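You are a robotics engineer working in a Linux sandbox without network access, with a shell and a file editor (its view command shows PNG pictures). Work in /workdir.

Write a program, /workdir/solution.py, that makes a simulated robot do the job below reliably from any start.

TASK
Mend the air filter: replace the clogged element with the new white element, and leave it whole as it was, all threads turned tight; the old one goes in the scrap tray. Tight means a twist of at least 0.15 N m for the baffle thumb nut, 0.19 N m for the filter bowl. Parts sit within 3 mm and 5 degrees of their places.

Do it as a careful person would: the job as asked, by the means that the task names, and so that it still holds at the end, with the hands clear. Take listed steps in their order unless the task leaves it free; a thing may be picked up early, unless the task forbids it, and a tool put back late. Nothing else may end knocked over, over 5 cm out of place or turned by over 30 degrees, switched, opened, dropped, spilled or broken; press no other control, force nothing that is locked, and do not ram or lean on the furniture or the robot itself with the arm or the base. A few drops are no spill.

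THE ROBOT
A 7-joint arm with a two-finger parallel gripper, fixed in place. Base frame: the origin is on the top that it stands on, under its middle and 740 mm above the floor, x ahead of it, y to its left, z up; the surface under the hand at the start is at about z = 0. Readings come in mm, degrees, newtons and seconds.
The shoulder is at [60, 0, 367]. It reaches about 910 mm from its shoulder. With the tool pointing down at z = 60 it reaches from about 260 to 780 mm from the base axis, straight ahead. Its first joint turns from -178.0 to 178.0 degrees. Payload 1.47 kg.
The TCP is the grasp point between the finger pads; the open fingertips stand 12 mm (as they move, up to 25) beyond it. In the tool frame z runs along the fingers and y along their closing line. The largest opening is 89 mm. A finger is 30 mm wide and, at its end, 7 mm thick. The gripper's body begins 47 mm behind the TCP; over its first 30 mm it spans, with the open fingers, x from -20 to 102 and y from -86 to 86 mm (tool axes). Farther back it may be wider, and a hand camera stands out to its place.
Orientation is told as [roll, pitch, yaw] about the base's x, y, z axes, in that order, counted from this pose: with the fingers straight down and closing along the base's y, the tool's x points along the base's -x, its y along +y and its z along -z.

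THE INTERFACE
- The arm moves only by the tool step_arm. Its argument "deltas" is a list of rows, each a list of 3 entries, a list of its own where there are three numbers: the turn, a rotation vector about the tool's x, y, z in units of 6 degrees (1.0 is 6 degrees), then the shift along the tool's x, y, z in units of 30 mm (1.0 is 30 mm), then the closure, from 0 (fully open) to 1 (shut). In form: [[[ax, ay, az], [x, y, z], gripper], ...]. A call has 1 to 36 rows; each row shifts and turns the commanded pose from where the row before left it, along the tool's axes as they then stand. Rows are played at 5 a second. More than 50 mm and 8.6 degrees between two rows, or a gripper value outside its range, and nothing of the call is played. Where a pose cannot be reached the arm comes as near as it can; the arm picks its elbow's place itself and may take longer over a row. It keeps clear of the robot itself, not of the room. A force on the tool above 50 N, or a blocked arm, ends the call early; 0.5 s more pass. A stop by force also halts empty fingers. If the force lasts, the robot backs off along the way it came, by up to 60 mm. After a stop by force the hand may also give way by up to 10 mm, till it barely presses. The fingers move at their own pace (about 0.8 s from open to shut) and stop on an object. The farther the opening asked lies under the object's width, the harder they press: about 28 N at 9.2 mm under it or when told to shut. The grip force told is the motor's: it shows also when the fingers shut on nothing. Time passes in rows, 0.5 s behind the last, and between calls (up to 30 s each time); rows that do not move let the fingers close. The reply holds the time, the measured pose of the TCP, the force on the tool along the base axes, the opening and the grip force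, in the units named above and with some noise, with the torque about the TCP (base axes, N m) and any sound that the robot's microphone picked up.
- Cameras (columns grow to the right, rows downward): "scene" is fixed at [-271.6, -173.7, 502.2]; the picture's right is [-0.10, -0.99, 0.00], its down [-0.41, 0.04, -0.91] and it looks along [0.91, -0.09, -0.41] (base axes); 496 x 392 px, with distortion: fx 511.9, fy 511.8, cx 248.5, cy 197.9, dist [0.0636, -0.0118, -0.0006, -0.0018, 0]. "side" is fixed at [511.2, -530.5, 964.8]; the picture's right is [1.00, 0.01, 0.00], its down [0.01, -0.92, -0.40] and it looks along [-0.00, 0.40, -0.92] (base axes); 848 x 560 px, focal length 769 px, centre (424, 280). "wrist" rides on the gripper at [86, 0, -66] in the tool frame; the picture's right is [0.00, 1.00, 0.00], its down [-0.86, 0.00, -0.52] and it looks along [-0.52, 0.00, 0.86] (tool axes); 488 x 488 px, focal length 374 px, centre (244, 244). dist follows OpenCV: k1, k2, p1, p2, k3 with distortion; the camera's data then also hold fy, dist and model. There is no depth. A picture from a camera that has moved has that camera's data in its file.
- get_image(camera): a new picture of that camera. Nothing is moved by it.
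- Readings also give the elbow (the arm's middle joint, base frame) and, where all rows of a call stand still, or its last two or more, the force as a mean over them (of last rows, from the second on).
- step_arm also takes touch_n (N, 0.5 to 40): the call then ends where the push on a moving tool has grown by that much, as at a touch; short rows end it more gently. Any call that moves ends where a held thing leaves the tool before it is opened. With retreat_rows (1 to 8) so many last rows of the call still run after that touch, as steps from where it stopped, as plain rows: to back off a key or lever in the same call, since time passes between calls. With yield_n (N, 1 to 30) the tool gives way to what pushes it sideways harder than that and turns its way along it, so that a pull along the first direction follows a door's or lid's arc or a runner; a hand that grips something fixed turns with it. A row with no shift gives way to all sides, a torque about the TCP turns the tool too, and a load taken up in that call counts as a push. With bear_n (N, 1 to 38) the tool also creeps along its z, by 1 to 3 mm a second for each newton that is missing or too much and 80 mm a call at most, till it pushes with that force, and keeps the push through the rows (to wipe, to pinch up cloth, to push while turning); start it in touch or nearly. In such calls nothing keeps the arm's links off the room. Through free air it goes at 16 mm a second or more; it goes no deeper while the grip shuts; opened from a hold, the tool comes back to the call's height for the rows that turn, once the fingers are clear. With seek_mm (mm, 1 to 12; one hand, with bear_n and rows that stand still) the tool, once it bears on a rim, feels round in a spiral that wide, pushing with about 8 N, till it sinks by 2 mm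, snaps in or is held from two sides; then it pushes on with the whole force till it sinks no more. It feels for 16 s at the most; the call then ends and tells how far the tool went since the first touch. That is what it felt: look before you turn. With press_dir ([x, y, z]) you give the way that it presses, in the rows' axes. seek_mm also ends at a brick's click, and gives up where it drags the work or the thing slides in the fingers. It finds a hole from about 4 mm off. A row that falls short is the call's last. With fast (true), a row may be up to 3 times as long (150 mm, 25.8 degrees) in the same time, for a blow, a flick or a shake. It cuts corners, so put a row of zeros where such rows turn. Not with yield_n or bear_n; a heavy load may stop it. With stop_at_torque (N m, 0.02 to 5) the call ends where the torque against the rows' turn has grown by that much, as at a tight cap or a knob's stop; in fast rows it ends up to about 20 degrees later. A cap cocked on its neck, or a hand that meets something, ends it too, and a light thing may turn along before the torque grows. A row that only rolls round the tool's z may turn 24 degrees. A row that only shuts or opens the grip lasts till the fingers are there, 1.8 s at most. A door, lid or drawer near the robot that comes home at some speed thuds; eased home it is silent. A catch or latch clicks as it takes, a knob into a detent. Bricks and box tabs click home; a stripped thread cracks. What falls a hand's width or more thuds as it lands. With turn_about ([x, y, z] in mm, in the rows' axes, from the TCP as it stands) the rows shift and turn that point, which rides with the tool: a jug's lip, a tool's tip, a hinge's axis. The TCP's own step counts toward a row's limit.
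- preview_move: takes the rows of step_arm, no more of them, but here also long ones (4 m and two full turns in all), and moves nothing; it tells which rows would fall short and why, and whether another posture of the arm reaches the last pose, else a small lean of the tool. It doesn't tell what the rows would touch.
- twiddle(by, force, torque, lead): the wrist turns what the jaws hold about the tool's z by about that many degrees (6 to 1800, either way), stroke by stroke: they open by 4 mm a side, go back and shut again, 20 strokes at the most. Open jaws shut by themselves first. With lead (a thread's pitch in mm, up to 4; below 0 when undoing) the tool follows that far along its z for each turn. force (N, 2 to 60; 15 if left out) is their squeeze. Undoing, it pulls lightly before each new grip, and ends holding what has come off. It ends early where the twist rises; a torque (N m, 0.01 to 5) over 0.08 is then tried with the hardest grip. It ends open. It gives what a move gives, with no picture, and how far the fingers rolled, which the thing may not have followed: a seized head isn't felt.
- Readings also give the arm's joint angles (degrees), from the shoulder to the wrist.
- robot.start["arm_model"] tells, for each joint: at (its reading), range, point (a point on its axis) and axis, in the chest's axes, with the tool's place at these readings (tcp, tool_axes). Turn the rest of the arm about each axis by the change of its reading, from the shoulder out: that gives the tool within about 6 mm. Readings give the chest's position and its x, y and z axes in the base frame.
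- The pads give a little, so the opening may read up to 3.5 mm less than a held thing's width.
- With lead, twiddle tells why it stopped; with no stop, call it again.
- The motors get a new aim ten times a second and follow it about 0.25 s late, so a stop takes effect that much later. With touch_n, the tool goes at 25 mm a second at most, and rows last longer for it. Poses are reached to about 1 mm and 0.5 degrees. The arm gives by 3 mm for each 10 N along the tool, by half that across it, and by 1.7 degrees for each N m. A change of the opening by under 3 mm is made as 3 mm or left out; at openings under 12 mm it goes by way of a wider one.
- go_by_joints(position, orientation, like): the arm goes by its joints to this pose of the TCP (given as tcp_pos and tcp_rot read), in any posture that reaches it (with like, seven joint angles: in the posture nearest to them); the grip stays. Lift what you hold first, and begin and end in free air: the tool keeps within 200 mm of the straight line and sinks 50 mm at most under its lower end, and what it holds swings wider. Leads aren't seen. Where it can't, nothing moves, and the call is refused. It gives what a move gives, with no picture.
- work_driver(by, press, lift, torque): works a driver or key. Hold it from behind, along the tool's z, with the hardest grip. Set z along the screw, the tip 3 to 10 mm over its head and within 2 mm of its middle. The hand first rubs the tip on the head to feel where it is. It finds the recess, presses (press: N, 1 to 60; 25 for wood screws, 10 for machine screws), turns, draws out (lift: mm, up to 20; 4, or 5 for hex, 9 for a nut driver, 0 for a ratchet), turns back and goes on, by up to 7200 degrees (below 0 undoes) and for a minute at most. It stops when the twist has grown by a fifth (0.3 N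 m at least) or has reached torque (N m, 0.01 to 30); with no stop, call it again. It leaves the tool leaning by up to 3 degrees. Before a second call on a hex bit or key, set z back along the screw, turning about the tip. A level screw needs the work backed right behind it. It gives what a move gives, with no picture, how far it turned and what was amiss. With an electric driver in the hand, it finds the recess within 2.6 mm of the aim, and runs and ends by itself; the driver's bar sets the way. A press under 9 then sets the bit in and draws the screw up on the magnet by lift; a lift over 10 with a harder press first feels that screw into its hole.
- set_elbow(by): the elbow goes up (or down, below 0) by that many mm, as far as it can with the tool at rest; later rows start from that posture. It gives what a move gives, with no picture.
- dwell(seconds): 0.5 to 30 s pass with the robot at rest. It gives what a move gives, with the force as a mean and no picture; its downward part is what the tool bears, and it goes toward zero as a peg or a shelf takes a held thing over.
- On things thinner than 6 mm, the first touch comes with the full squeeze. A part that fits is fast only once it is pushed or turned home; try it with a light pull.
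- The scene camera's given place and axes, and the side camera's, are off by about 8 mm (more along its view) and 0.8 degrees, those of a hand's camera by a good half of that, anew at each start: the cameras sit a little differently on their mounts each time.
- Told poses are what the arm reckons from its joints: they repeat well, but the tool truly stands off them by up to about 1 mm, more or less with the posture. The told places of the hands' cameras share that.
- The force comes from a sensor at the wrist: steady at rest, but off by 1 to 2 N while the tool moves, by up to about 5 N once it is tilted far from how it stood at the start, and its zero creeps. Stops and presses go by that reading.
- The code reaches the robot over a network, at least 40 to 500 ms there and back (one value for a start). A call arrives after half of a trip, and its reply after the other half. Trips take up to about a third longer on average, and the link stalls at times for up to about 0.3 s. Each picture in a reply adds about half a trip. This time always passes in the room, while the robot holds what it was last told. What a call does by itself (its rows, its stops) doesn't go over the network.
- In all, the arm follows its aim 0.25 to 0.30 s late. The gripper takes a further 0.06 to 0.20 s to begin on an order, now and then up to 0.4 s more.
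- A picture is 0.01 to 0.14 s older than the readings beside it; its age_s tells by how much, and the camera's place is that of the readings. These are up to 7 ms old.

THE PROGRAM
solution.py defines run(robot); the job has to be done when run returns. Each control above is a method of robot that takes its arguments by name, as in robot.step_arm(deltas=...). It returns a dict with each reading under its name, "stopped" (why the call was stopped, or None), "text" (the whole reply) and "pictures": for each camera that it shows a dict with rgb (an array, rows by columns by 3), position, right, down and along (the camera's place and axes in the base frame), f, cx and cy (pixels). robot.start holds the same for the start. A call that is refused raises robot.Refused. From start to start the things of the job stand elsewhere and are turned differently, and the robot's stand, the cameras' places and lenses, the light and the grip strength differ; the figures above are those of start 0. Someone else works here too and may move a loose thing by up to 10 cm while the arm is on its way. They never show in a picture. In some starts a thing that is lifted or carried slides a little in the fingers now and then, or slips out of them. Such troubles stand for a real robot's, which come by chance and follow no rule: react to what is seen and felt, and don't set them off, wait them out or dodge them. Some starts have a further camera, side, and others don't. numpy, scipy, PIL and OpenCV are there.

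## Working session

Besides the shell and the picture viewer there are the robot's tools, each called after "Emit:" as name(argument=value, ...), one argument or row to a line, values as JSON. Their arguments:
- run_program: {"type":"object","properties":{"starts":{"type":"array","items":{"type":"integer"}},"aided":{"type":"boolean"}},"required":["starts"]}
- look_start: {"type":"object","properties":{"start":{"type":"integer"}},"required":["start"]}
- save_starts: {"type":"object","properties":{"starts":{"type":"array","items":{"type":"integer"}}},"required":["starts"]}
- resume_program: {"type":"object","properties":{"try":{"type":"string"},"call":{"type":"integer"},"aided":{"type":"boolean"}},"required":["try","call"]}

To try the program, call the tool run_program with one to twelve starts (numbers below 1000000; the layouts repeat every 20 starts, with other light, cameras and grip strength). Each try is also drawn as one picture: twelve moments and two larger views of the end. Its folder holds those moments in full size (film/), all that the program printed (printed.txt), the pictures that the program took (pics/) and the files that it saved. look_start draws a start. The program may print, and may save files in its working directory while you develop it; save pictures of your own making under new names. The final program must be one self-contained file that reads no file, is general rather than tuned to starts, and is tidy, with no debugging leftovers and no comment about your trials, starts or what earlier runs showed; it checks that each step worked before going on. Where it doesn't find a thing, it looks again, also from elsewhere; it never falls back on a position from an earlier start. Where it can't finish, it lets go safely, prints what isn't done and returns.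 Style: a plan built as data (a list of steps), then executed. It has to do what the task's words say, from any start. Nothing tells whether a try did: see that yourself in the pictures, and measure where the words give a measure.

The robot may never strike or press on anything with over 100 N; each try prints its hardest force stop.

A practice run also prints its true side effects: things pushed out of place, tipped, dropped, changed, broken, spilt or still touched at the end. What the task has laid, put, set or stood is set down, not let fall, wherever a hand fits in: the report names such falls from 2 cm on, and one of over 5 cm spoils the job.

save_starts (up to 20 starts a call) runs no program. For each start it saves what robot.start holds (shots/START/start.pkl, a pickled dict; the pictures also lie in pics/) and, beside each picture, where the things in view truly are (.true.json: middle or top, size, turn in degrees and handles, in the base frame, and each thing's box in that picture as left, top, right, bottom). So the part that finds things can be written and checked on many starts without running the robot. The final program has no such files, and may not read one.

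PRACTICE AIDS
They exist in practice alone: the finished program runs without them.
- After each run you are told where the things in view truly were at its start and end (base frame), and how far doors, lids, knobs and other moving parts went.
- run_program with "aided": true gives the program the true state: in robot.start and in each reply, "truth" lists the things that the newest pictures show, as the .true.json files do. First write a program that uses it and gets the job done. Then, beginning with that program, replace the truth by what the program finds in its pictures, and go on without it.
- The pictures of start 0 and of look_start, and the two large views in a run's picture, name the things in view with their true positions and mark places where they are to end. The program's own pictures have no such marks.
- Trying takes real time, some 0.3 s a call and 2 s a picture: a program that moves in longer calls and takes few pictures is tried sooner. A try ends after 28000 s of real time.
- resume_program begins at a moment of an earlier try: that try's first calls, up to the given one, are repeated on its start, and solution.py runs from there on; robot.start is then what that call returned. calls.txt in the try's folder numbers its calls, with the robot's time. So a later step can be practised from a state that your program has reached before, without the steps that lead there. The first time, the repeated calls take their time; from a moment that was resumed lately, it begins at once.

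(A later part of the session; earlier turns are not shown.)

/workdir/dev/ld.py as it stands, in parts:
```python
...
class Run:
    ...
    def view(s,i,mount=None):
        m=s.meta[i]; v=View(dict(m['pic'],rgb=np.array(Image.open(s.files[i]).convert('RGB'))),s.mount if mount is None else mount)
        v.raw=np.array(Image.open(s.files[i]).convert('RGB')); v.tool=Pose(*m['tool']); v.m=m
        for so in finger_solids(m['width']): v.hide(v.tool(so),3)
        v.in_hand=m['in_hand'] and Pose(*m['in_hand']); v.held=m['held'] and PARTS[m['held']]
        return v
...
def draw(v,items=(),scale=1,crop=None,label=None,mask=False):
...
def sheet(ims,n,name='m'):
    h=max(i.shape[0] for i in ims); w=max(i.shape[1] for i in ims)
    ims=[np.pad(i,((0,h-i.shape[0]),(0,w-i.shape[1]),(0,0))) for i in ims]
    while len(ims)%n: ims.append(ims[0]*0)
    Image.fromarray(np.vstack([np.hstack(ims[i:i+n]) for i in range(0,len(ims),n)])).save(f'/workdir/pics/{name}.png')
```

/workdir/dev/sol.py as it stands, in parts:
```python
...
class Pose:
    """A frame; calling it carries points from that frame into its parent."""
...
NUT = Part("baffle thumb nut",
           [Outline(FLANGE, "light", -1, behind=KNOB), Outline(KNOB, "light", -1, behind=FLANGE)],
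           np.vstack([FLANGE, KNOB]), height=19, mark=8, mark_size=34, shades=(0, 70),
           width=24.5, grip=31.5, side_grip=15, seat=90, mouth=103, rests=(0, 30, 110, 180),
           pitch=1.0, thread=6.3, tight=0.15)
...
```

```bash
cd /workdir; sed -n 1,330p dev/p4_job.py
```

```text
# ---------------------------------------------------------------- the job

OVERHEAD = 400.0        # TCP height at which the hand clears everything, with room to spare
SURVEY_HEIGHT = 340.0
SEARCH_HEIGHT = 200.0
WRIST_LIMIT = WRIST_SWING + 20
LYING = 45.0            # a part that is tilted by more than this lies rather than leans
GOOD_FIT = 0.65
EMPTY = 9.0             # the opening under which the fingers hold nothing

Grasp = namedtuple("Grasp", "aim opening merit")


def clearances(points, solids):
    """For each point, about how far it is outside the nearest of some convex solids."""
    planes = [ConvexHull(solid).equations for solid in solids]
    return np.min([(points @ p[:, :3].T + p[:, 3]).max(-1) for p in planes], axis=0)


class Job:
    """What is known of the bench, and the steps of the plan."""

    def __init__(self, robot):
        self.robot = robot
        self.arm = Arm(robot)
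        self.mount = np.zeros(6)
        self.overview = []
        self.camera_gaps = []   # from where the tool's readings put the hand camera to its told place
        self.filter = self.tray = self.leaflet = None
        self.places = {}        # where the parts that are not held were last seen
        self.held = None
        self.in_hand = None     # pose of the held part in the tool's frame
        self.rest_pitch = 0.0   # the tool's pitch at which the held part can be set down
        self.lost_at = None

    # ---- looking

    def look(self, hide_held=True):
        view = View(self.robot.get_image(camera="wrist")["pictures"]["wrist"], self.mount)
        tool = self.arm.measured.pose
        self.camera_gaps.append(view.told.origin - tool(HAND_CAMERA))
        for solid in finger_solids(self.arm.width):
            view.hide(tool(solid), 3 if self.filter else 15)
        if self.held and hide_held:
            view.hide(self.held_pose()(self.held.body), 8)
        return view

    def look_around(self, point, z):
        """Three pictures from over a point, each facing another way."""
        side = 1 if self.arm.aim.wrist > 0 else -1
        views = []
        for wrist in (side * WRIST_SWING, 0, -side * WRIST_SWING):
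            self.travel(Aim.at(within_reach(point, z), wrist))
            views.append(self.look())
        return views

    def on_filter(self, z):
        return Pose(at_height(self.filter.origin, z))

    def is_on_filter(self, pose):
        return apart(pose.origin, self.filter.origin) < 12 and pose.tilt < 20

    def ground(self, point):
        """Height of the surface under a point."""
        for pose, half, z in ((self.filter, (70, 45), PLATE_TOP), (self.tray, (50, 40), TRAY_FLOOR)):
            if pose and np.all(np.abs(pose.inverse()(point)[:2]) < half):
                return z
        return 0.0

    def spot(self, views, part):
        """The pose of a part in these pictures, or None. A fallen part takes several pictures."""
        last = self.places.get(part)
        if last:
            if self.is_on_filter(last):
                found = settle(views, part, last, PLUMB)
            else:
                found = settle(views, part, slide(views, part.outlines, last, 9, 3).pose)
            if found.score > GOOD_FIT:
                return found.pose
        others = [pose(other.body) for other, pose in self.places.items() if other is not part]
        ignored = [self.filter(HEAD), *others] + ([self.leaflet(LEAFLET)] if self.leaflet else [])

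        def loose(tilts):
            return [found for found in find_part(views, part, tilts, self.ground, ignored)
                    if clearances(found.pose(part.mark * UP), [self.filter(PORTS), *ignored]) > 0]

        fits = loose([0])
        if best(fits).score < 0.85 and len(views) > 1:
            fits += loose(part.rests)
            fits.append(find_height(views, part, self.on_filter(0), np.arange(part.seat, part.mouth + 4, 3), 6, FREE))
        if best(fits).score < 0.8 and len(views) > 1:
            fits += find_perched(views, part, self.filter.origin)
        return best(fits).pose if best(fits).score > GOOD_FIT else None

    def search(self, part):
        """Look for a part from high up, in ever more places."""
        centre = self.filter.origin
        stations = [(centre, SURVEY_HEIGHT)] + [(p, SURVEY_HEIGHT) for p in self.filter(lathe((190, 0), sides=4))]
        if self.lost_at is not None:
            stations.insert(0, (self.lost_at, SEARCH_HEIGHT))
        for point, z in stations:
            self.ease_arm()
            pose = self.spot(self.look_around(point, z), part)
            if pose and pose.tilt > 5 and (z > SEARCH_HEIGHT or apart(pose.origin, point) > 60):
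                pose = self.spot(self.look_around(pose(part.mark * UP), SEARCH_HEIGHT), part)
            if pose:
                return pose
        raise Mishap(f"the {part.name} is nowhere to be seen")

    def find(self, part):
        """Bring the open hand over a part, and return its pose as seen from there."""
        for _ in range(4):
            if part not in self.places:
                self.arm.open_to(FULL_OPENING)
                self.places[part] = self.search(part)
            expected = self.places[part]
            aim = self.grasp(part, expected).aim
            self.travel(aim.with_height(max(aim.point[2] + 70, 110)).reachable())
            pose = self.spot([self.look()], part)
            self.lost_at = self.places.pop(part).origin
            if pose:
                self.places[part] = pose
                if apart(pose.origin, expected.origin) < 20:
                    return pose
        raise Mishap(f"the {part.name} does not show clearly")

    def locate_tray(self):
        """See the tray from above, going by where it was or else by a search; returns the picture."""
        for station in [self.filter.origin, *self.filter(lathe((190, 0), sides=4))]:
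            for _ in range(3):
                if not self.tray:
                    break
                expected = self.tray.origin
                self.travel(self.roomiest(within_reach(expected, TRAY_FLOOR + OLD.grip), OLD).raised(150))
                view = self.look()
                self.tray = find_tray([view])
                if self.tray and apart(self.tray.origin, expected) < 25:
                    return view
            self.tray = find_tray(self.look_around(station, SURVEY_HEIGHT))
        raise Mishap("the scrap tray is nowhere to be seen")

    def held_pose(self):
        return self.arm.measured.pose @ self.in_hand

    def foot_height(self):
        return self.held.lowest(self.held_pose())

    def measure_held(self):
        """See how far the held part has slid along the fingers; tells whether it still sits straight."""
        expected = self.held_pose()
        found = find_height([self.look(hide_held=False)], self.held, expected, np.arange(-self.sag, 8, 2))
        slid = found.pose.origin[2] - expected.origin[2]
        if found.score > 0.42 and abs(slid) > 2:
            self.in_hand = self.arm.measured.pose.inverse() @ expected.moved(slid * UP)
        return found.score > 0.42

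    # ---- moving among the things

    @property
    def sag(self):
        """How far the held part can slide down before it is out of the fingers."""
        return 0.6 * self.held.grip

    def obstacles(self, but=None):
        solids = [self.filter(solid) for solid in (PLATE, HEAD, PORTS, lathe((5, 58), (5, STUD_TOP), sides=6))]
        solids += [pose(part.body[::4]) for part, pose in self.places.items() if part is not but]
        solids += [self.tray(wall) for wall in TRAY_WALLS if self.tray]
        return solids + ([self.leaflet(LEAFLET)] if self.leaflet else [])

    def room(self, aims, *openings, but=None):
        """For each aim, the hand's clearance as a share of what is comfortable, up to 1."""
        hand = np.vstack([HAND_BODY] + [solid for opening in openings for solid in finger_solids(opening)])
        wanted = np.where(hand[:, 2] > -22, 10.0, 30.0)
        points = np.array([aim.pose(hand) for aim in aims])
        return np.minimum(clearances(points, self.obstacles(but)) / wanted, 1).min(1)

    def roomiest(self, point, part):
        """The upright aim at a point that leaves the hand most room."""
        wrists = np.arange(-WRIST_LIMIT, WRIST_LIMIT + 1, 10)
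        aims = [Aim.at(point, wrist) for wrist in wrists]
        return aims[np.argmax(self.room(aims, part.width + 20, but=part) - (wrists / 400) ** 2)]

    def grasp(self, part, pose):
        """The best way to get the fingers round a part.

        By choice the tool is upright, wide open and centred, and it takes a fallen
        part across its axis, with the camera toward its top.
        """
        point, offsets = pose((part.grip - 15) * UP) + 15 * UP, (0, -7, 7)
        turns = [(0, 0), (180, 0.15)]
        if pose.tilt > LYING:
            point = pose((part.side_grip - 9) * UP)
            point[2] = 28 + max(point[2] - part.girth / 2, part.lowest(pose))
            turns += [(90, 0.3), (-90, 0.3)]
        wrists = [(wrist, (wrist / 400) ** 2) for wrist in range(-180, 180, 10)]
        if 8 < pose.tilt < 160:
            facing = bearing(point - SHOULDER) - bearing(pose.axes[:, 2])
            wrists = [(wrapped(facing + turn), effort) for turn, effort in turns]
        grasps = []
        for (wrist, effort), (play, care) in product(wrists, ((20, 0), (7, 0.25))):
            centred = Aim.at(point, wrist)
            across = centred.pose.inverse()(pose(part.body))[:, 1]
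            span = part.width if pose.tilt < 8 else np.ptp(across)
            if abs(wrist) <= WRIST_LIMIT and span + play < FULL_OPENING:
                ways = list(product(offsets, (0, 15, 30)))
                aims = [Aim(centred.pose((offset, (across.min() + across.max()) / 2, -pitch / 8)), centred.yaw, pitch)
                        for offset, pitch in ways]
                rooms = self.room(aims, span + play, span + play / 2, span, but=part)
                grasps += [Grasp(aim, span + play, room - effort - care - abs(offset) / 20 - pitch / 25 - aim.shortfall / 10)
                           for aim, room, (offset, pitch) in zip(aims, rooms, ways)]
        return max(grasps, key=lambda grasp: grasp.merit)

    def free_spots(self):
        """Places on the bare mat, the roomiest first."""
        steps = np.arange(-300, 301, 15)
        spots = self.filter(grid(steps, steps, [0]))
        spots = spots[[330 < apart(spot, SHOULDER) < 640 for spot in spots]]
        room = clearances(spots + 5 * UP, self.obstacles())
        for pose in self.places.values():
            room = np.minimum(room, np.linalg.norm((spots - pose.origin)[:, :2], axis=1) - 60)
        for radius in range(75, 0, -15):
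            ring = spots[:, None] + lathe((radius, 0), sides=20)
            bare = np.any([view.read("is mat", ring) > 0.5 for view in self.overview], 0)
            room = np.where(bare.all(1), room, np.minimum(room, radius))
        merit = np.minimum(room, 85) - 0.08 * np.linalg.norm(spots - self.filter.origin, axis=1)
        return spots[np.argsort(-merit)][:np.sum(room > 30)]

    def first_free(self, aims):
        """The first of these aims under which the mat is seen to be bare."""
        taken = []
        for aim in aims:
            if all(apart(aim.point, other) > 50 for other in taken):
                self.travel(aim.with_height(self.held.grip + 120))
                patch = at_height(aim.point, 0) + lathe((12, 0), (25, 0), (36, 0))
                if not np.sum(self.look().read("is mat", patch) < 0.5) > 6:
                    return aim
                taken.append(aim.point)
        raise Mishap(f"there is no free place for the {self.held.name}")

    def travel(self, goal):
        """Go to an aim over everything that stands between."""
        here = self.arm.aim
        speed = 120 if self.held else 200
        if apart(here.point, goal.point) > 20 or np.abs(here.angles - goal.angles).max() > 15:
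            top = max([STUD_TOP] + [pose(part.body)[:, 2].max() for part, pose in self.places.items()])
            height = top + (self.held.grip + self.sag if self.held else fingertip(self.arm.width) + 20)
            height = max(height, min(here.point[2], SURVEY_HEIGHT), goal.point[2])
            while self.filter and height < SURVEY_HEIGHT and self.room(
                    [here.toward(goal, s).with_height(height) for s in np.linspace(0, 1, 15)],
                    self.arm.width).min() < 0.6:
                height += 30
            corners = [aim.with_height(height).reachable() for aim in (here, goal) if height - aim.point[2] > 3]
            self.arm.move(*corners, goal, speed=speed)
        else:
            self.arm.move(goal, speed=speed)
        self.check_hold()

    def ease_arm(self):
        if self.arm.is_contorted and not self.held:
            self.arm.move(self.arm.aim.with_height(OVERHEAD).reachable())
            self.arm.unfold(Aim.at(within_reach(self.filter.origin, OVERHEAD)))

    def holding_aim(self, point, yaw):
        """The aim at which the held part rests on a point."""
        pose = Aim(np.zeros(3), yaw, self.rest_pitch).pose @ self.in_hand
        return Aim(resting(self.held, pose, point).origin - pose.origin, yaw, self.rest_pitch)

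    # ---- handling

    def grip(self, part, pose):
        """Shut the fingers on a part that has this pose."""
        self.arm.open_to(0)
        least, most = (part.width, part.width) if pose.tilt < 8 else (min(part.width, part.height), part.girth + 8)
        if not least - 4 < self.arm.width < most + 1.8:
            raise Mishap(f"the fingers shut to {self.arm.width} mm, which is not the {part.name}")
        self.places.pop(part, None)
        in_hand = self.arm.measured.pose.inverse() @ pose
        self.held, self.in_hand = part, in_hand.moved((0, -in_hand(part.height / 2 * UP)[1], 0))
        top = in_hand.axes[:, 2]
        pitch = bearing((-top[2], top[0])) if pose.tilt < LYING else self.arm.aim.pitch
        self.rest_pitch = pitch if abs(pitch) > 2 else 0.0

    def check_hold(self):
        if self.held and self.arm.width < EMPTY:
            raise Mishap(f"the {self.held.name} slipped out of the fingers")

    def release(self, play=20):
        self.places[self.held], self.held = self.held_pose(), None
        self.arm.open_to(self.arm.width + play)

    def straddle(self, part, aim, opening):
        """Lower the open fingers round a part; gently from where they could meet something."""
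        self.arm.open_to(opening)
        above = aim.with_height(self.places[part](part.body)[:, 2].max() + 35)
        while self.room([above], opening, but=part)[0] < 0.25:
            above = above.raised(10)
        self.travel(above)
        if self.arm.feel(aim, 5) and self.arm.aim.point[2] > aim.point[2] + 9:
            raise Mishap(f"the fingers met something beside the {part.name}")
        self.arm.trim()

    def grip_on_filter(self, part, wrist):
        seen = self.places[part]
        pose = self.on_filter(max(seen.origin[2], part.seat))
        aside = apart(seen(part.grip * UP), pose.origin)
        self.straddle(part, Aim.at(pose(part.grip * UP), wrist), part.width + 20 + 2 * aside)
        self.grip(part, pose)
        if aside > 2.5:
            self.wind_back(part, pose.origin[2], wrist - np.copysign(90, wrist))

    def wind_back(self, part, foot, wrist):
        """Let go of a part on the filter and take it again with the wrist wound anew."""
        self.release(12 if abs(wrist) == WRIST_SWING else 20)
        aim = Aim.at(self.on_filter(foot + part.grip).origin, wrist)
        self.arm.move(Aim(aim.point, self.arm.aim.yaw), aim)
        self.grip(part, self.on_filter(foot))

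    def take_off(self, part):
        """Take a part off the filter, undoing its thread if it has one."""
        arm = self.arm
        self.grip_on_filter(part, WRIST_SWING if part.thread else 0)
        foot, free = self.foot_height(), part.seat + part.thread
        for _ in range(MOST_STROKES):
            if foot > free - 0.1:
                aim = arm.aim
                if not arm.feel(aim.raised(9), 7, speed=10):
                    return self.lift()
                self.check_hold()
```

```bash
cd /workdir; sed -n 330,640p dev/p4_job.py; cat dev/hooks.py dev/drops.py dev/build.sh dev/l2.sh dev/ld.py
```

```text
                self.check_hold()
                arm.turn(aim)
            if arm.aim.wrist < WRIST_SWING - 10:
                self.wind_back(part, foot, WRIST_SWING)
            foot = min(foot + part.pitch * STROKE, max(foot, free + 1))
            arm.turn(Aim.at(self.on_filter(foot + part.grip).origin, -WRIST_SWING))
        raise Mishap(f"the {part.name} does not come off")

    def pick_up(self, part):
        """Take a loose part as it stands or lies."""
        pose = self.places[part]
        grasp = self.grasp(part, pose)
        self.straddle(part, grasp.aim, grasp.opening)
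        found = settle([self.look()], part, pose)
        if found.score > 0.4:
            shift, pose = at_height(found.pose(part.mark * UP) - pose(part.mark * UP), 0), found.pose
            if np.linalg.norm(shift) > 1.2:
                self.arm.move(Aim(self.arm.aim.point + shift, grasp.aim.yaw, grasp.aim.pitch))
        elif pose.tilt < 8:
            raise Mishap(f"the {part.name} is no longer between the fingers")
        self.grip(part, pose)
        self.lift()

    def lift(self):
        """Draw the held part up until it is free; off the filter, along its own axis."""
        pose, aim = self.held_pose(), self.arm.aim
        way = 12 * UP
        if apart(pose.origin, self.filter.origin) < 30 and pose.tilt < LYING:
            way = max(12, self.stack_top() + 14 - pose.origin[2]) * (pose.axes[:, 2] if pose.tilt > 8 else UP)
        caught = self.arm.feel(Aim(aim.point + way, aim.yaw, aim.pitch), 15)
        self.check_hold()
        if caught:
            raise Mishap(f"the {self.held.name} does not come free")

    def stack_top(self):
        """Height of what the held part has to pass on the filter's axis."""
        return NUT.seat + NUT.height if self.held is BOWL else STUD_TOP

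    def lower_to(self, z):
        """Lower the held part until it touches, which is expected with its foot at height z."""
        self.arm.feel(self.arm.aim.raised(z - 8 - self.foot_height()), 3.5, speed=20 if self.foot_height() > z + 40 else 10)
        self.check_hold()

    def set_down(self, aim):
        """Set the held part on the surface under an aim, and let go of it."""
        part, foot = self.held, at_height(aim.point, self.ground(aim.point))
        self.travel(self.holding_aim(foot + (self.sag + 3) * UP, aim.yaw))
        if self.measure_held():
            self.arm.move(self.holding_aim(foot + 12 * UP, aim.yaw), speed=50)
        self.lower_to(foot[2])
        if self.foot_height() > foot[2] + 7 and self.measure_held() and self.foot_height() > foot[2] + 7:
            raise Mishap(f"the {part.name} met something above the surface")
        self.release()
        pose = self.places[part]
        self.places[part] = (Pose(at_height(pose.origin, foot[2])) if pose.tilt < LYING
                             else pose.moved((foot[2] - part.lowest(pose)) * UP))

    def sink_to(self, z):
        """Lower the held part on the filter, feeling round where it catches; tells whether it got down to z."""
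        self.lower_to(z)
        for feeling, slack in (({}, 1.2), ({"seek_mm": 4}, 2.5), ({"seek_mm": 6}, 3.0)):
            self.arm.press(8, **feeling)
            if self.foot_height() > z + slack:
                self.lower_to(z)
            if feeling and self.foot_height() > z + slack:
                self.measure_held()
            if self.foot_height() < z + slack:
                return True
        return False

    def swinging_room(self, part):
        """An aim low over the mat at which the hand can lean far to both sides."""
        aims = [Aim.at(at_height(spot, 31), wrist) for spot in self.free_spots()[:300] for wrist in range(-120, 121, 30)]
        merits = -np.linspace(0, 0.3, len(aims)) - np.array([(aim.wrist / 200) ** 2 for aim in aims])
        for pitch in (-30, 0, 60):
            leaning = [Aim(aim.pose((part.side_grip - part.mark, 0, 0)), aim.yaw, pitch) for aim in aims]
            stretch = np.array([apart(aim.pose(WRIST_CENTRE), SHOULDER) for aim in leaning])
            merits += 2 * self.room(leaning, part.girth + 20) - np.maximum(np.abs(stretch - 475) - 195, 0) / 15
        return self.first_free(aims[i] for i in np.argsort(-merits))

    def stand_up(self, part):
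        """Lay a fallen part down in the open, and give it a quarter turn toward upright."""
        arm, aim = self.arm, self.swinging_room(part)
        top = self.in_hand.axes[:, 2]
        if self.rest_pitch or top[0] < 0.3 and top[2] < 0.94:
            # It is held the wrong way round, and is laid so that it can be taken the right way.
            return self.set_down(Aim.at(aim.point, np.copysign(WRIST_SWING, aim.wrist) if top[0] < -0.3 else 0))
        self.set_down(aim)
        lying = self.places[part]
        low = Aim(at_height(lying.origin + part.side_grip * top[0] * aim.pose.axes[:, 0], 31), aim.yaw, -30)
        arm.move(low, speed=50, turn_speed=25)
        self.grip(part, lying)
        high = low.with_height(part.side_grip + 30)
        swung = Aim(high.point, aim.yaw, 60)
        arm.move(high, swung, speed=50, turn_speed=25)
        arm.feel(swung.with_height(28), 3, speed=10)
        self.release()
        self.lost_at = self.places.pop(part).origin
        back = Aim(arm.aim.pose((0, 0, -55)), aim.yaw, 60)
        arm.move(back, back.with_height(160), Aim(at_height(low.point, SEARCH_HEIGHT), aim.yaw), speed=80)

    # ---- the steps of the plan

    def survey(self):
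        """Find the filter, set the hand camera right on it, and find the rest."""
        arm = self.arm
        if arm.width < FULL_OPENING - 3:
            arm.open_to(FULL_OPENING)
        arm.move(Aim(within_reach(arm.aim.point, max(OVERHEAD, arm.aim.point[2])), arm.aim.yaw))
        stations = filter_candidates([View(p) for p in self.robot.start["pictures"].values()])[:2]
        stations += [rotation(yaw=yaw) @ (500, 0, 0) for yaw in (0, -45, 45, -90, 90)]
        for station in stations:
            arm.unfold(Aim.at(within_reach(station, OVERHEAD), 60))
            self.overview = self.look_around(station, SURVEY_HEIGHT)
            rough, mount = find_filter(self.overview)
            if rough:
                break
        else:
            raise Mishap("the filter is nowhere to be seen")
        arm.move(Aim.at(within_reach(rough.origin, SURVEY_HEIGHT), arm.aim.wrist))
        close = self.look_around(rough.origin, BOWL.seat + BOWL.height + 35)
        seated, mount, share = calibrate(self.overview + close, rough, mount)
        if share < GOOD_FIT:
            raise Mishap("the filter does not show clearly")
        self.mount = mount
        for view in self.overview + close:
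            view.remount(mount)
        arm.offset += at_height(np.mean(self.camera_gaps[-6:], axis=0), 0)
        self.filter = Pose(at_height(seated.origin, 0), seated.axes)
        self.places = {part: self.on_filter(part.seat) for part in (BOWL, NUT, OLD)}
        self.leaflet = find_leaflet(self.overview + close, seated.origin)
        self.tray = find_tray(self.overview)
        self.places[NEW] = self.spot(self.overview, NEW) or self.search(NEW)

    def take(self, part):
        """Get a part into the fingers from wherever it is; upright, unless it is scrap."""
        for _ in range(6):
            if self.held is part:
                if part is OLD or self.held_pose().tilt < LYING:
                    return
                self.stand_up(part)
            if self.is_on_filter(self.find(part)):
                self.take_off(part)
            else:
                self.pick_up(part)
        raise Mishap(f"the {part.name} does not stay upright")

    def park(self, part):
        self.take(part)
        self.set_down(self.first_free(self.roomiest(spot + part.grip * UP, part) for spot in self.free_spots()))
        if self.find(part).tilt > LYING:
            raise Mishap(f"the {part.name} fell over")

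    def is_scrapped(self, part):
        if self.held is part or self.ground((self.places.get(part) or self.find(part)).origin) != TRAY_FLOOR:
            return False
        pose = self.spot([self.locate_tray()], part) or self.find(part)
        return self.ground(pose(part.mark * UP)) == TRAY_FLOOR and part.lowest(pose) < TRAY_FLOOR + 5

    def scrap(self, part):
        if self.is_scrapped(part):
            return
        self.take(part)
        self.locate_tray()
        self.set_down(self.roomiest(within_reach(self.tray.origin, TRAY_FLOOR + part.grip), part))
        if not self.is_scrapped(part):
            raise Mishap(f"the {part.name} is not in the tray")

    def put_on(self, part):
        """Set a part on the filter, down to its seat or to the start of its thread."""
        home = part.seat + part.thread
        if self.held is not part:
            pose = self.places.get(part) or self.find(part)
            if self.is_on_filter(pose) and pose.tilt < 3 and self.sits_at(part, home):
                return
        self.take(part)
        if abs(self.rest_pitch) > 4:
            self.park(part)
            self.take(part)
        yaw = Aim.at(self.filter.origin, -WRIST_SWING if part.thread else 0).yaw
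        self.travel(self.holding_aim(self.on_filter(self.stack_top() + self.sag).origin, yaw))
        if not (self.measure_held() and self.sink_to(home)):
            self.lift()
            self.park(part)
            raise Mishap(f"the {part.name} did not go on as it was held")
        self.release()
        if not self.sits_at(part, home):
            raise Mishap(f"the {part.name} does not sit in its place")

    def screw_tight(self, part):
        arm = self.arm
        self.put_on(part)
        self.grip_on_filter(part, -WRIST_SWING)
        lead, foot = part.pitch * STROKE, self.foot_height()
        for _ in range(MOST_STROKES):
            if arm.play([Aim.at(arm.aim.point - lead * UP, WRIST_SWING)], stop_at_torque=0.1, bear_n=4):
                break
            foot = max(foot - lead, part.seat)
            self.wind_back(part, foot, -WRIST_SWING)
        else:
            raise Mishap(f"the {part.name} does not take its thread")
        # A torque stop lets the wrist spring back, so the last of it goes in plain small turns.
        self.wind_back(part, part.seat, -40)
        twists = [0.0, 0.0]
        while len(twists) < 26 and (min(twists[-2:]) < 1.1 * part.tight or max(twists[-2:]) < 1.5 * part.tight):
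            arm.turn(Aim(arm.aim.point, arm.aim.yaw - 4), turn_speed=20)
            twists.append(arm.twist)
        if sorted(twists)[-2] < 1.1 * part.tight:
            raise Mishap(f"the {part.name} took only {max(twists)} N m")
        self.release()
        if not self.sits_at(part, part.seat):
            raise Mishap(f"the {part.name} is not screwed home")
        print(f"The {part.name} is tight at {max(twists)} N m.")

    def sits_at(self, part, z):
        """Look whether a part is on the filter's axis and down at this height."""
        self.travel(Aim(self.on_filter(z + part.height + 35).origin, self.arm.aim.yaw))
        found = find_height([self.look()], part, self.on_filter(0), np.arange(part.seat, part.mouth + 4, 2))
        self.lost_at = self.places.pop(part).origin
        if found.score > 0.6:
            self.places[part] = found.pose
        return found.score > 0.6 and found.pose.origin[2] < z + 2.5

    def withdraw(self):
        self.arm.open_to(FULL_OPENING)
        self.travel(Aim.at(within_reach(self.filter.origin, SURVEY_HEIGHT)))

    # ---- after a mishap

    def regroup(self):
        """Take stock of what is in the fingers, and raise the hand."""
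        arm = self.arm
        arm.reading = self.robot.dwell(seconds=1.0)
        if self.held and arm.width < EMPTY:
            self.held, self.lost_at = None, arm.aim.point
        elif self.held and self.is_on_filter(self.held_pose()) and self.foot_height() < self.held.mouth:
            self.release()
        if not self.held and arm.closure > 0.95:
            arm.open_to(arm.width + 15)
        if arm.aim.point[2] < SEARCH_HEIGHT - 20:
            arm.feel(arm.aim.with_height(SEARCH_HEIGHT).reachable(), 15)
        self.ease_arm()
        arm.move(Aim(arm.aim.point, arm.aim.yaw).reachable())

    def give_up(self):
        """Put down whatever is held and get the hand clear."""
        if self.held:
            self.set_down(self.first_free(self.roomiest(spot, self.held) for spot in self.free_spots()))
        self.arm.move(Aim(within_reach(self.arm.aim.point, SURVEY_HEIGHT), self.arm.aim.yaw))


PLAN = [
    ("find the filter and the parts", Job.survey),
    ("unscrew the filter bowl", Job.take, BOWL),
    ("set the filter bowl aside", Job.park, BOWL),
    ("unscrew the thumb nut", Job.take, NUT),
    ("set the thumb nut aside", Job.park, NUT),
    ("put the clogged element in the scrap tray", Job.scrap, OLD),
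    ("put the white element on the stud", Job.put_on, NEW),
    ("put the thumb nut on the stud", Job.put_on, NUT),
    ("screw the thumb nut tight", Job.screw_tight, NUT),
    ("put the filter bowl on", Job.put_on, BOWL),
    ("screw the filter bowl tight", Job.screw_tight, BOWL),
    ("see that the clogged element is still in the tray", Job.scrap, OLD),
    ("take the hand away", Job.withdraw),
]
TRIES_PER_STEP = 5


def attempt(job, action, *arguments):
    """Carry out one step, trying again after a mishap; tells whether it worked."""
    for number in range(TRIES_PER_STEP):
        try:
            if number:
                job.regroup()
            action(job, *arguments)
            return True
        except (Mishap, job.robot.Refused) as trouble:
            print(f"Trouble: {trouble}.")
    return False


def run(robot):
    job = Job(robot)
    for index, (_, *step) in enumerate(PLAN):
        if not attempt(job, *step):
            attempt(job, Job.regroup)
            attempt(job, Job.give_up)
            print("Not done: " + "; ".join(title for title, *_ in PLAN[index:]) + ".")
            return
    print("Done: the filter has its new element and is screwed tight.")


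# ======== development hooks (not in the final program)
import sys as _sys, pickle as _pickle, traceback as _tb, time as _time
_LOG = []; _META = []; _S = {'job': None, 'truth': {}, 'n': 0, 't': 0}
_print = print
def _log(*a): _LOG.append(f"[{_S['n']} {_S['t']:.0f}s] " + ' '.join(str(x) for x in a))
def print(*a): _log('PRINT', *a); _print(f"[{_S['n']}]", *[str(x)[:130] for x in a])
def _r(v, k=1): return [round(float(x), k) for x in v]
def _tr(part):
    t = _S['truth'].get(part.name)
    return t and (t['centre'], t['foot_top_z'][0], t['tilt'])
def _stack(): return '>'.join(f.name for f in _tb.extract_stack() if f.name in vars(Job) or f.name in ('feel', 'press', 'open_to'))
class _Robot:
    def __init__(s, r): s.r = r; s.start = r.start; s.Refused = r.Refused
    def __getattr__(s, name):
        def call(**kw):
            o = getattr(s.r, name)(**kw); _S['n'] += 1; _S['t'] = o.get('time_s', _S['t'])
            _S['truth'].update({t['name']: t for t in o.get('truth') or [] if 'centre' in t})
            j = _S['job']
            if name == 'get_image':
                _META.append(dict(n=_S['n'], tag=_stack(), tool=(j.arm.measured.pose.origin, j.arm.measured.pose.axes), width=j.arm.width, cam=kw['camera'],
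                                  held=j.held and j.held.name, in_hand=j.held and (j.in_hand.origin, j.in_hand.axes), truth=dict(_S['truth']),
                                  pic={k: v for k, v in o['pictures'][kw['camera']].items() if k != 'rgb'}))
                _log('PIC', len(_META) - 1, _stack())
            elif name == 'preview_move':
                _log('preview', o['text'][:200].replace('\n', ' | '))
            else:
                ex = [l[:150] for l in o['text'].split('\n') if not l.startswith(('chest', 'elbow', 'truth', 'joint', 'time_s', 'tcp_', 'contact_', 'wrist_', 'grasp_', 'width', 'mean f'))]
                _log('call', _stack(), o['tcp_pos'], o['tcp_rot'], 'F', o['contact_force'], 'Tz', o['wrist_torque'][2], 'w', o['width'], o['grasp_force'], 'J', _r(o['joint angles'], 0), *ex, _tr(j.held) if j.held else '')
            return o
        return call
def _wrap(owner, name, after):
    f = owner[name] if isinstance(owner, dict) else getattr(owner, name)
    def g(*a, **k):
        r = f(*a, **k); after(r, *a); return r
    owner.__setitem__(name, g) if isinstance(owner, dict) else setattr(owner, name, g)
def _p(pose, part=None): return pose and (_r(pose.origin), round(pose.tilt, 1), round(bearing(pose.axes[:, 2 if pose.tilt > 20 else 0]))) + ((_r(pose(part.height / 2 * UP)),) if part and pose.tilt > 3 else ())
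_wrap(globals(), 'settle', lambda r, v, part, *a: _log('settle', part.name, _p(r[0], part), round(r[1], 2), 'true', _tr(part)))
_wrap(globals(), 'calibrate', lambda r, *a: _log('SEE calib', _p(r[0]), _r(r[1], 2), round(r[2], 2), 'true', _tr(BOWL)))
_wrap(globals(), 'find_leaflet', lambda r, *a: _log('SEE leaflet', _p(r)))
_wrap(globals(), 'find_tray', lambda r, *a: _log('SEE tray', _p(r), 'true', _S['truth'].get('scrap tray', {}).get('centre')))
_wrap(Job, 'spot', lambda r, j, v, part, *a: _log('SEE spot', part.name, _p(r, part), 'true', _tr(part)))
_wrap(Job, 'measure_held', lambda r, j: _log('SEE held', j.held.name, r, _r(j.in_hand.origin), _r(j.in_hand.axes[:, 2], 3), _p(j.arm.measured.pose @ j.in_hand, j.held), 'true', _tr(j.held)))
_wrap(Job, '__init__', lambda r, j, *a: _S.update(job=j))
_run = run
def run(robot):
    t0 = _time.time()
    try:
        _run(_Robot(robot))
    except Exception:
        _print(_tb.format_exc()[-700:]); _log(_tb.format_exc())
    finally:
        j = _S['job']; un = lambda p: p and (p.origin, p.axes)
        _log('real', _time.time() - t0, 'cpu', _time.process_time())
        open('log.txt', 'w').write('\n'.join(_LOG))
        _pickle.dump(dict(meta=_META, mount=j.mount, filter=un(j.filter), tray=un(j.tray), leaflet=un(j.leaflet)), open('meta.pkl', 'wb'))

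# ---- dev: injected drops
_DROP = dict(p=0.45, done=set(), rng=None)
_plain = _Robot.__getattr__
def _dropping(s, name):
    call = _plain(s, name)
    if name != 'step_arm': return call
    def step(**kw):
        j = _S['job']; st = _stack()
        if _DROP['rng'] is None: _DROP['rng'] = np.random.default_rng(int(np.asarray(s.start['pictures']['wrist']['rgb']).sum()))
        rng = _DROP['rng']
        if j and j.held and st.endswith(('travel', 'lift>feel')) and 'stand_up' not in st and len(kw['deltas']) > 7:
            key = (j.held.name, st.startswith('put_on'))
            if key not in _DROP['done'] and rng.random() < (0.2 if 'lift' in st else 0.8):
                _DROP['done'].add(key)
                k = int(rng.integers(2, len(kw['deltas'])))
                c = 1 - (j.arm.width + 8) / FULL_OPENING
                rows = [[a, b, g if i < k else c] for i, (a, b, g) in enumerate(kw['deltas'][:k + 3])]
                call(deltas=rows); s.r.dwell(seconds=1.0)
                o = dict(call(deltas=[[[0, 0, 0], [0, 0, 0], 1]])); s.r.dwell(seconds=2.0); _S['n'] += 2
                for cam in s.start['pictures']:
                    if cam != 'wrist':
                        _S['truth'].update({t['name']: t for t in s.r.get_image(camera=cam).get('truth') or [] if 'centre' in t}); _S['n'] += 1
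                t = _tr(j.held); _log('DROP', j.held.name, st, 'from', _r(j.filter.inverse()(o['tcp_pos']), 0), 'to', t and (_r(j.filter.inverse()(t[0]), 0), t[1:]))
                o['stopped'] = 'DROP ' + j.held.name; return o
        return call(**kw)
    return step
_Robot.__getattr__ = _dropping
def print(*a): _log('PRINT', *a); ('one' in a[0][:8]) and _print(a[0][:60])
#!/bin/bash
cd /workdir; cat dev/p1_world.py dev/p2_vision.py dev/p3_arm.py dev/p4_job.py > solution.py; cp solution.py dev/sol.py
[ "$1" = dev ] && cat dev/hooks.py >> solution.py
[ -n "$2" ] && cat $2 >> solution.py
python3 -c "import ast;ast.parse(open('solution.py').read())"; wc -l dev/sol.py
#!/bin/bash
awk -v a=$2 -v b=$3 '{n=substr($1,2)+0} n>=a&&n<=b' /workdir/runs/$1/log.txt | grep -v -E "${5:-settle|regroup|look_around>travel}" | sed -E 's/, /,/g; s/\.0([],)])/\1/g; s/ [0-9]+s\]/]/; s/ call / /; s/(park|scrap|put_on)>take>//; s/ F \[/ F[/; s/ Tz [-0-9.]*//; s/(filter|baffle thumb) //; s/ element//' | if [ -z "$J" ]; then sed -E 's/ J \[[^]]*\]//'; else cat; fi | cut -c1-${4:-150}
import pickle,glob,time,sys
sys.path.insert(0,'/workdir/dev')
from sol import *
from PIL import Image
PARTS={p.name:p for p in (BOWL,NUT,OLD,NEW)}
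class Run:
    def __init__(s,name):
        s.name=name; d=pickle.load(open(f'/workdir/runs/{name}/meta.pkl','rb')); s.meta=d['meta']; s.mount=d['mount']
        s.filter,s.tray,s.leaflet=[d[k] and Pose(*d[k]) for k in('filter','tray','leaflet')]
        s.files=[f for f in sorted(glob.glob(f'/workdir/runs/{name}/pics/*_wrist.png'),key=lambda f:int(f.split('/')[-1].split('_')[0])) if not f.split('/')[-1].startswith('000_')]
    def view(s,i,mount=None):
        m=s.meta[i]; v=View(dict(m['pic'],rgb=np.array(Image.open(s.files[i]).convert('RGB'))),s.mount if mount is None else mount)
        v.raw=np.array(Image.open(s.files[i]).convert('RGB')); v.tool=Pose(*m['tool']); v.m=m
        for so in finger_solids(m['width']): v.hide(v.tool(so),3)
        v.in_hand=m['in_hand'] and Pose(*m['in_hand']); v.held=m['held'] and PARTS[m['held']]
        return v
    def idx(s,tag): return [i for i,m in enumerate(s.meta) if tag in m['tag']]
def draw(v,items=(),scale=1,crop=None,label=None,mask=False):
    im=v.raw.astype(np.float32)
    if mask: im=im+40*(1-v.clear[...,None])*[1,0,0]
    im=cv2.resize(np.clip(im,0,255).astype(np.uint8),None,fx=scale,fy=scale,interpolation=cv2.INTER_CUBIC if scale>1 else cv2.INTER_AREA)
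    for outlines,pose,col in items:
        for _,o,pts,n in contours([v],outlines,pose):
            for p in (v.project(pose(pts))+0.5)*scale-0.5: cv2.circle(im,(int(round(p[0])),int(round(p[1]))),1 if scale>1.4 else 0,col,-1)
    if crop: im=im[int(crop[1]*scale):int(crop[3]*scale),int(crop[0]*scale):int(crop[2]*scale)].copy()
    if label: cv2.putText(im,label,(3,12),0,0.42,(255,255,0),1)
    return im
def sheet(ims,n,name='m'):
    h=max(i.shape[0] for i in ims); w=max(i.shape[1] for i in ims)
    ims=[np.pad(i,((0,h-i.shape[0]),(0,w-i.shape[1]),(0,0))) for i in ims]
    while len(ims)%n: ims.append(ims[0]*0)
    Image.fromarray(np.vstack([np.hstack(ims[i:i+n]) for i in range(0,len(ims),n)])).save(f'/workdir/pics/{name}.png')
```

```bash
cd /workdir; dev/l2.sh 017_start26 95 125 190 'look_around>travel'
```

```text
[95] take>take_off>wind_back [559.7,240,126.9] [0,0.1,85.8] F[-0.4,0.7,0.2] w 36.8 0.1 
[96] take>take_off>wind_back>grip>open_to [560,239.9,128.1] [0,0,85.8] F[0.7,0.6,0.2] w 24.8 23.0 
[97] take>take_off [559.8,240.1,128.6] [0,-0.2,-34] F[-0.2,1.5,0.1] w 24.8 23.6 ([560,239,106],96,0)
[98] take>take_off>feel [559.8,239.8,137.9] [-0.1,-0.2,-34.3] F[-0.4,0.8,-0.1] w 24.8 23.0 ([560,239,115],105,0)
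[99] take>take_off>lift>feel [559.7,239.9,149.4] [-0.1,-0.2,-34.2] F[-0.6,0.4,0.4] w 24.8 22.4 ([560,239,127],117,0)
[100] park>first_free>travel [465.4,196.8,151.7] [0.2,-0.3,-89.8] F[-0.5,0.3,0.2] w 32.9 0.0 heard: thud ([443,265,10],0,0)
[101] park>first_free>travel [465.6,197,152] [0.2,-0.3,-89.7] F[-0.1,0.4,0.3] w 0.0 18.9 ([443,265,10],0,0)
[105] DROP nut park>first_free>travel from [-94,-43,152] to ([-117,25,10],(0,0))
[105] PRINT Trouble: DROP nut.
[106] regroup [465.6,197,152] [0.2,-0.3,-89.7] F[-0.1,0.2,0.1] w 0.0 18.4 ([443,265,10],0,0)
[107] regroup>open_to [465.6,197,151.9] [0.2,-0.3,-89.7] F[-0.1,0.4,0.1] w 14.7 0.1 
[108] regroup>feel [465.7,197.6,199.7] [-0.1,-0.3,-89.7] F[-0.4,0.3,0.1] w 14.7 0.0 
[109] regroup [465.6,197.6,200.3] [-0.2,0.2,-89.7] F[-0.4,0.6,0] w 14.7 0.0 
[110] find>open_to [465.5,197.6,200.2] [-0.2,0.2,-89.7] F[-0.3,0.5,0] w 88.9 0.0 
[113] PIC 11 find>search>look_around>look
[115] PIC 12 find>search>look_around>look
[117] PIC 13 find>search>look_around>look
[117] settle nut ([442.6,265.2,-0],0,1) 0.99 true ([443,265,10],0,0)
[117] settle nut ([442.6,265.2,-0],0,1) 1.0 true ([443,265,10],0,0)
[117] SEE spot nut ([442.6,265.2,-0],0,1) true ([443,265,10],0,0)
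[118] find>travel [443,266.3,140] [0.1,0,-5.1] F[0.1,1,0.4] w 88.9 0.0 
[119] find>travel [443,266.4,109.6] [0.1,0,-5.2] F[-0.4,0.9,-0.2] w 88.9 0.1 
[120] PIC 14 find>look
[120] settle nut ([442.5,265,0],0,-14) 0.73 true ([443,265,10],0,0)
[120] SEE spot nut ([442.5,265,0],0,-14) true ([443,265,10],0,0)
[121] pick_up>straddle>open_to [442.8,266.2,109.8] [0.1,-0.1,-5.2] F[-0.3,0.9,-0.2] w 44.1 0.1 
[122] pick_up>straddle>travel [442.8,265.9,54.1] [0.1,0,-5.1] F[-0.1,0.7,0.7] w 44.1 0.0 
[123] pick_up>straddle>feel [442.8,267.1,31.8] [0.1,-0.1,-5.1] F[-0.2,0.5,0] w 44.1 0.1 
[124] pick_up>straddle [442,265.5,31.4] [0.1,-0.1,-5.2] F[0,0.4,-0.1] w 44.1 0.1 
[125] PIC 15 pick_up>look
[125] settle nut ([443.8,264.6,0],0,-13) 0.33 true ([443,265,10],0,0)
[125] PRINT Trouble: the nut is no longer between the fingers.
```

```bash
cd /workdir; cat > dev/t1.py <<'E'
from ld import *
r=Run('017_start26')
P=Pose(np.array([442.6,265.2,0]))
ims=[draw(r.view(i),[(NUT.outlines,P,(255,0,0))],mask=True,label=str(i)) for i in (14,15)]
sheet(ims,2)
E
cd dev; python3 t1.py
```

```text
(no output)
```

View /workdir/pics/m.png

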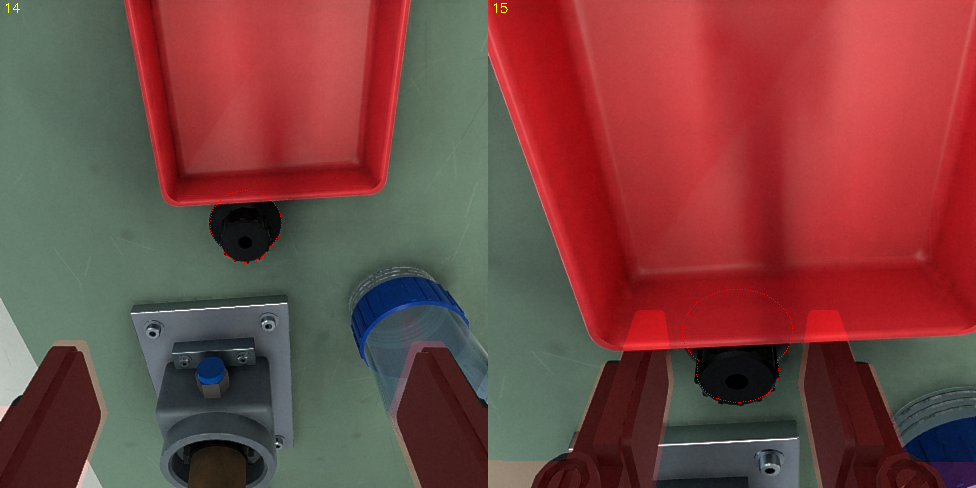

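```bash
cd /workdir; dev/l2.sh 017_start25 495 545 200 'look_around>travel|settle'
```

```text
[495] screw_tight>wind_back [495.1,-85.6,121.9] [-0.1,-0.2,-70.9] F[0.2,-0.4,0.9] w 36.8 0.0 
[496] screw_tight>wind_back [494.7,-84.6,121.7] [0.1,0.2,-71.2] F[0.2,-0.2,0.7] w 36.8 0.0 
[497] screw_tight>wind_back>grip>open_to [495,-85.5,122.8] [0.3,0.2,-71.2] F[-0.5,-0.1,3.5] w 25.0 25.5 
[498] screw_tight [494.8,-84.7,122.1] [0,-0.3,49.8] F[1.2,1,0.8] w 25.0 25.9 stopped in row 11: the torque grew by the amount asked; the commanded pose is now the measured one ([495,-85,99],90,0)
[499] screw_tight>wind_back>release>open_to [494.8,-84.8,122] [0,-0.3,50.3] F[0.1,-0.4,0.5] w 44.8 0.0 
[500] screw_tight>wind_back [495.5,-85.7,121.9] [0.3,-0.1,-150.5] F[0.3,-0.7,0.9] w 44.8 0.2 
[501] screw_tight>wind_back [495,-84.9,121.6] [-0.1,-0.1,-151.1] F[0.2,0.1,0.9] w 44.8 0.0 
[502] screw_tight>wind_back>grip>open_to [494.6,-85.2,121.5] [-0.1,-0.1,-151.1] F[0,0.4,1] w 25.0 26.1 
[503] screw_tight [494.6,-85.2,121.5] [-0.1,-0.1,-154.8] F[0.1,-0.5,0.8] w 25.0 26.0 ([495,-85,99],90,0)
[504] screw_tight [494.6,-85.1,121.5] [-0.1,-0.1,-158.5] F[-0.1,-0.1,0.7] w 25.0 25.7 ([495,-85,99],90,0)
[505] screw_tight [494.5,-85.1,121.5] [-0.1,-0.1,-162.6] F[0.2,-0.9,0.6] w 25.0 26.3 ([495,-85,99],90,0)
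[506] screw_tight [494.6,-85.1,121.5] [-0.1,0,-166.5] F[0.3,-0.4,1] w 25.0 26.1 ([495,-85,99],90,0)
[507] screw_tight>release>open_to [494.6,-85.1,121.4] [-0.1,0,-167.1] F[0.4,-0.4,0.5] w 44.8 0.1 
[508] screw_tight>sits_at>travel [493.9,-84.6,143.8] [-0.1,0,-167.1] F[0.6,-0.1,0.8] w 44.8 0.0 
[509] screw_tight>sits_at>travel [495.3,-85.8,143.7] [-0.1,0,-167] F[0,-0.4,0.7] w 44.8 0.1 
[510] PIC 89 screw_tight>sits_at>look
[510] PRINT The nut is tight at 0.23 N m.
[511] find>travel [642.8,-256.2,129.1] [-0.2,-0.1,156.6] F[0.5,-0.1,0.3] w 44.8 0.0 
[512] find>travel [641.9,-255.9,129.9] [-0.2,0,156.1] F[0.3,-0.2,0.4] w 44.8 0.0 
[513] PIC 90 find>look
[513] SEE spot bowl ([643.7,-256.5,0],0,1) true ([643,-256,49],0,0)
[514] pick_up>straddle>open_to [642.3,-255,130.1] [-0.2,0,156.1] F[0.3,-0.1,0.5] w 70.1 0.2 
[515] pick_up>straddle>travel [642.9,-256.6,133.6] [-0.2,0,156.1] F[0,-0.4,0.8] w 70.1 0.2 
[516] pick_up>straddle>feel [643.4,-256.3,60.5] [-0.2,-0.1,156.1] F[0.4,-0.2,0.5] w 70.1 0.1 
[517] PIC 91 pick_up>look
[518] pick_up>grip>open_to [643.4,-256.2,60.2] [-0.2,0,156.1] F[0.3,0,0.8] w 49.9 25.5 
[519] pick_up>lift>feel [643.3,-256.3,72.3] [-0.2,-0.1,156.1] F[0.2,-0.2,-0.3] w 49.9 25.9 ([643,-256,61],12,0)
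[520] put_on>travel [643.4,-255.8,205.9] [-0.2,0,156.1] F[0.1,-0.5,0.9] w 57.9 0.1 ([725,-40,27],-4,93)
[521] put_on>travel [643.4,-255.7,205.6] [-0.2,0,156.1] F[0.2,-0.4,0.7] w 0.0 21.0 ([725,-40,27],-4,93)
[525] DROP bowl put_on>travel from [-225,15,206] to ([-129,-195,27],(-4,93))
[525] PRINT Trouble: DROP bowl.
[526] regroup [643.4,-255.7,205.6] [-0.2,0,156.1] F[0.2,-0.2,0.8] w 0.0 21.4 ([725,-40,27],-4,93)
[527] regroup>open_to [643.4,-255.7,205.6] [-0.2,0,156.1] F[0.2,-0.3,0.7] w 14.7 0.1 
[528] regroup [643.5,-255.8,205.6] [0.3,0.1,156.1] F[0.1,-0.3,0.7] w 14.7 0.1 
[529] put_on>find>open_to [643.4,-255.7,206.8] [0.3,0.1,156.1] F[0.4,-0.2,0.6] w 89.0 0.1 
[531] PIC 92 put_on>find>search>look_around>look
[534] PIC 93 put_on>find>search>look_around>look
[536] PIC 94 put_on>find>search>look_around>look
[536] SEE spot bowl None true ([725,-40,27],-4,93)
[538] PIC 95 put_on>find>search>look_around>look
[540] PIC 96 put_on>find>search>look_around>look
[542] PIC 97 put_on>find>search>look_around>look
[542] SEE spot bowl None true ([725,-40,27],-4,93)
[544] PIC 98 put_on>find>search>look_around>look
```

```bash
cd /workdir; dev/l2.sh 017_start6 535 575 200 'look_around>travel|settle'
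```

```text
[535] screw_tight [559.4,240.5,122.2] [-0.1,0.1,-125.7] F[0.4,-0.3,0.4] w 24.3 27.6 ([560,240,99],90,0)
[536] screw_tight [559.5,240.6,122.2] [-0.1,0.1,-129.5] F[0.8,-0.3,0.1] w 23.9 28.2 ([560,240,99],90,0)
[537] screw_tight [559.3,240.4,122.2] [-0.1,0.3,-133.6] F[1.3,0.2,0.1] w 23.9 27.9 ([560,240,99],90,0)
[538] screw_tight>release>open_to [559.5,239.9,121.7] [-0.1,0.3,-134.2] F[0.8,-0.4,0.1] w 43.1 0.1 
[539] screw_tight>sits_at>travel [559.3,239.7,144.5] [-0.1,0.3,-134.2] F[0.7,-0.5,-0.1] w 43.5 0.0 
[540] PIC 100 screw_tight>sits_at>look
[540] PRINT The nut is tight at 0.24 N m.
[541] find>travel [499.4,343.7,130.1] [0,0.2,-71.8] F[0.9,-0.5,-0.2] w 43.1 0.1 
[542] PIC 101 find>look
[542] SEE spot bowl ([500.2,343.7,-0],0,1) true ([501,343,49],0,0)
[543] pick_up>straddle>open_to [499.5,343.5,130.1] [0,0.2,-71.8] F[0.9,-0.5,0] w 70.5 0.1 
[544] pick_up>straddle>travel [500.4,343.1,134.5] [0,0.2,-71.8] F[1,-0.6,-0.1] w 70.5 0.1 
[545] pick_up>straddle>travel [499.3,343.5,133.3] [0,0.1,-71.8] F[0.9,-0.5,-0.1] w 70.5 0.1 
[546] pick_up>straddle>feel [500.1,343.3,59.6] [0,0.1,-71.8] F[0.8,-0.4,0] w 70.5 0.0 
[547] PIC 102 pick_up>look
[548] pick_up>grip>open_to [500,343.4,59.8] [0,0.2,-71.8] F[0.9,-0.5,0.3] w 49.6 27.6 
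[549] pick_up>lift>feel [499.8,343.5,72.1] [0,0.1,-71.8] F[0.9,-0.6,-0.7] w 49.6 27.9 ([501,343,61],12,0)
[550] put_on>travel [546.8,261.5,204.8] [0.1,0.2,-41.5] F[0.9,-0.5,-0.1] w 57.6 0.0 ([440,340,30],-10,87)
[551] put_on>travel [547.3,260.7,204.6] [0.1,0.2,-41.7] F[0.8,-0.5,0] w 0.0 20.7 ([438,339,26],-9,93)
[555] DROP bowl put_on>travel from [-12,20,205] to ([-121,99,26],(-9,93))
[555] PRINT Trouble: DROP bowl.
[556] regroup [547.3,260.7,204.6] [0.1,0.2,-41.7] F[0.7,-0.5,-0.1] w 0.0 21.0 ([438,339,26],-9,93)
[557] regroup>open_to [547.3,260.7,204.5] [0.1,0.2,-41.7] F[0.7,-0.4,-0.1] w 14.8 0.1 
[558] regroup [547.4,260.5,204.4] [-0.1,-0.1,-41.8] F[0.7,-0.5,0.4] w 14.8 0.1 
[559] put_on>find>open_to [547.2,261,204.3] [-0.1,-0.1,-41.7] F[0.8,-0.7,0.1] w 88.7 0.0 
[561] PIC 103 put_on>find>search>look_around>look
[564] PIC 104 put_on>find>search>look_around>look
[567] PIC 105 put_on>find>search>look_around>look
[567] SEE spot bowl ([467.2,299.3,28.7],93.2,127,[437.8,338.4,26]) true ([438,339,26],-9,93)
[569] PIC 106 put_on>find>search>look_around>look
[571] PIC 107 put_on>find>search>look_around>look
[573] PIC 108 put_on>find>search>look_around>look
[573] SEE spot bowl ([438.2,338,23.8],83.9,-54,[467.1,298.8,29]) true ([438,339,26],-9,93)
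[574] put_on>find>travel [469.2,295,109.8] [-0.1,0,-53.4] F[0.6,-0.4,0.2] w 88.7 0.1 
[575] PIC 109 put_on>find>look
[575] SEE spot bowl None true ([438,339,26],-9,93)
```

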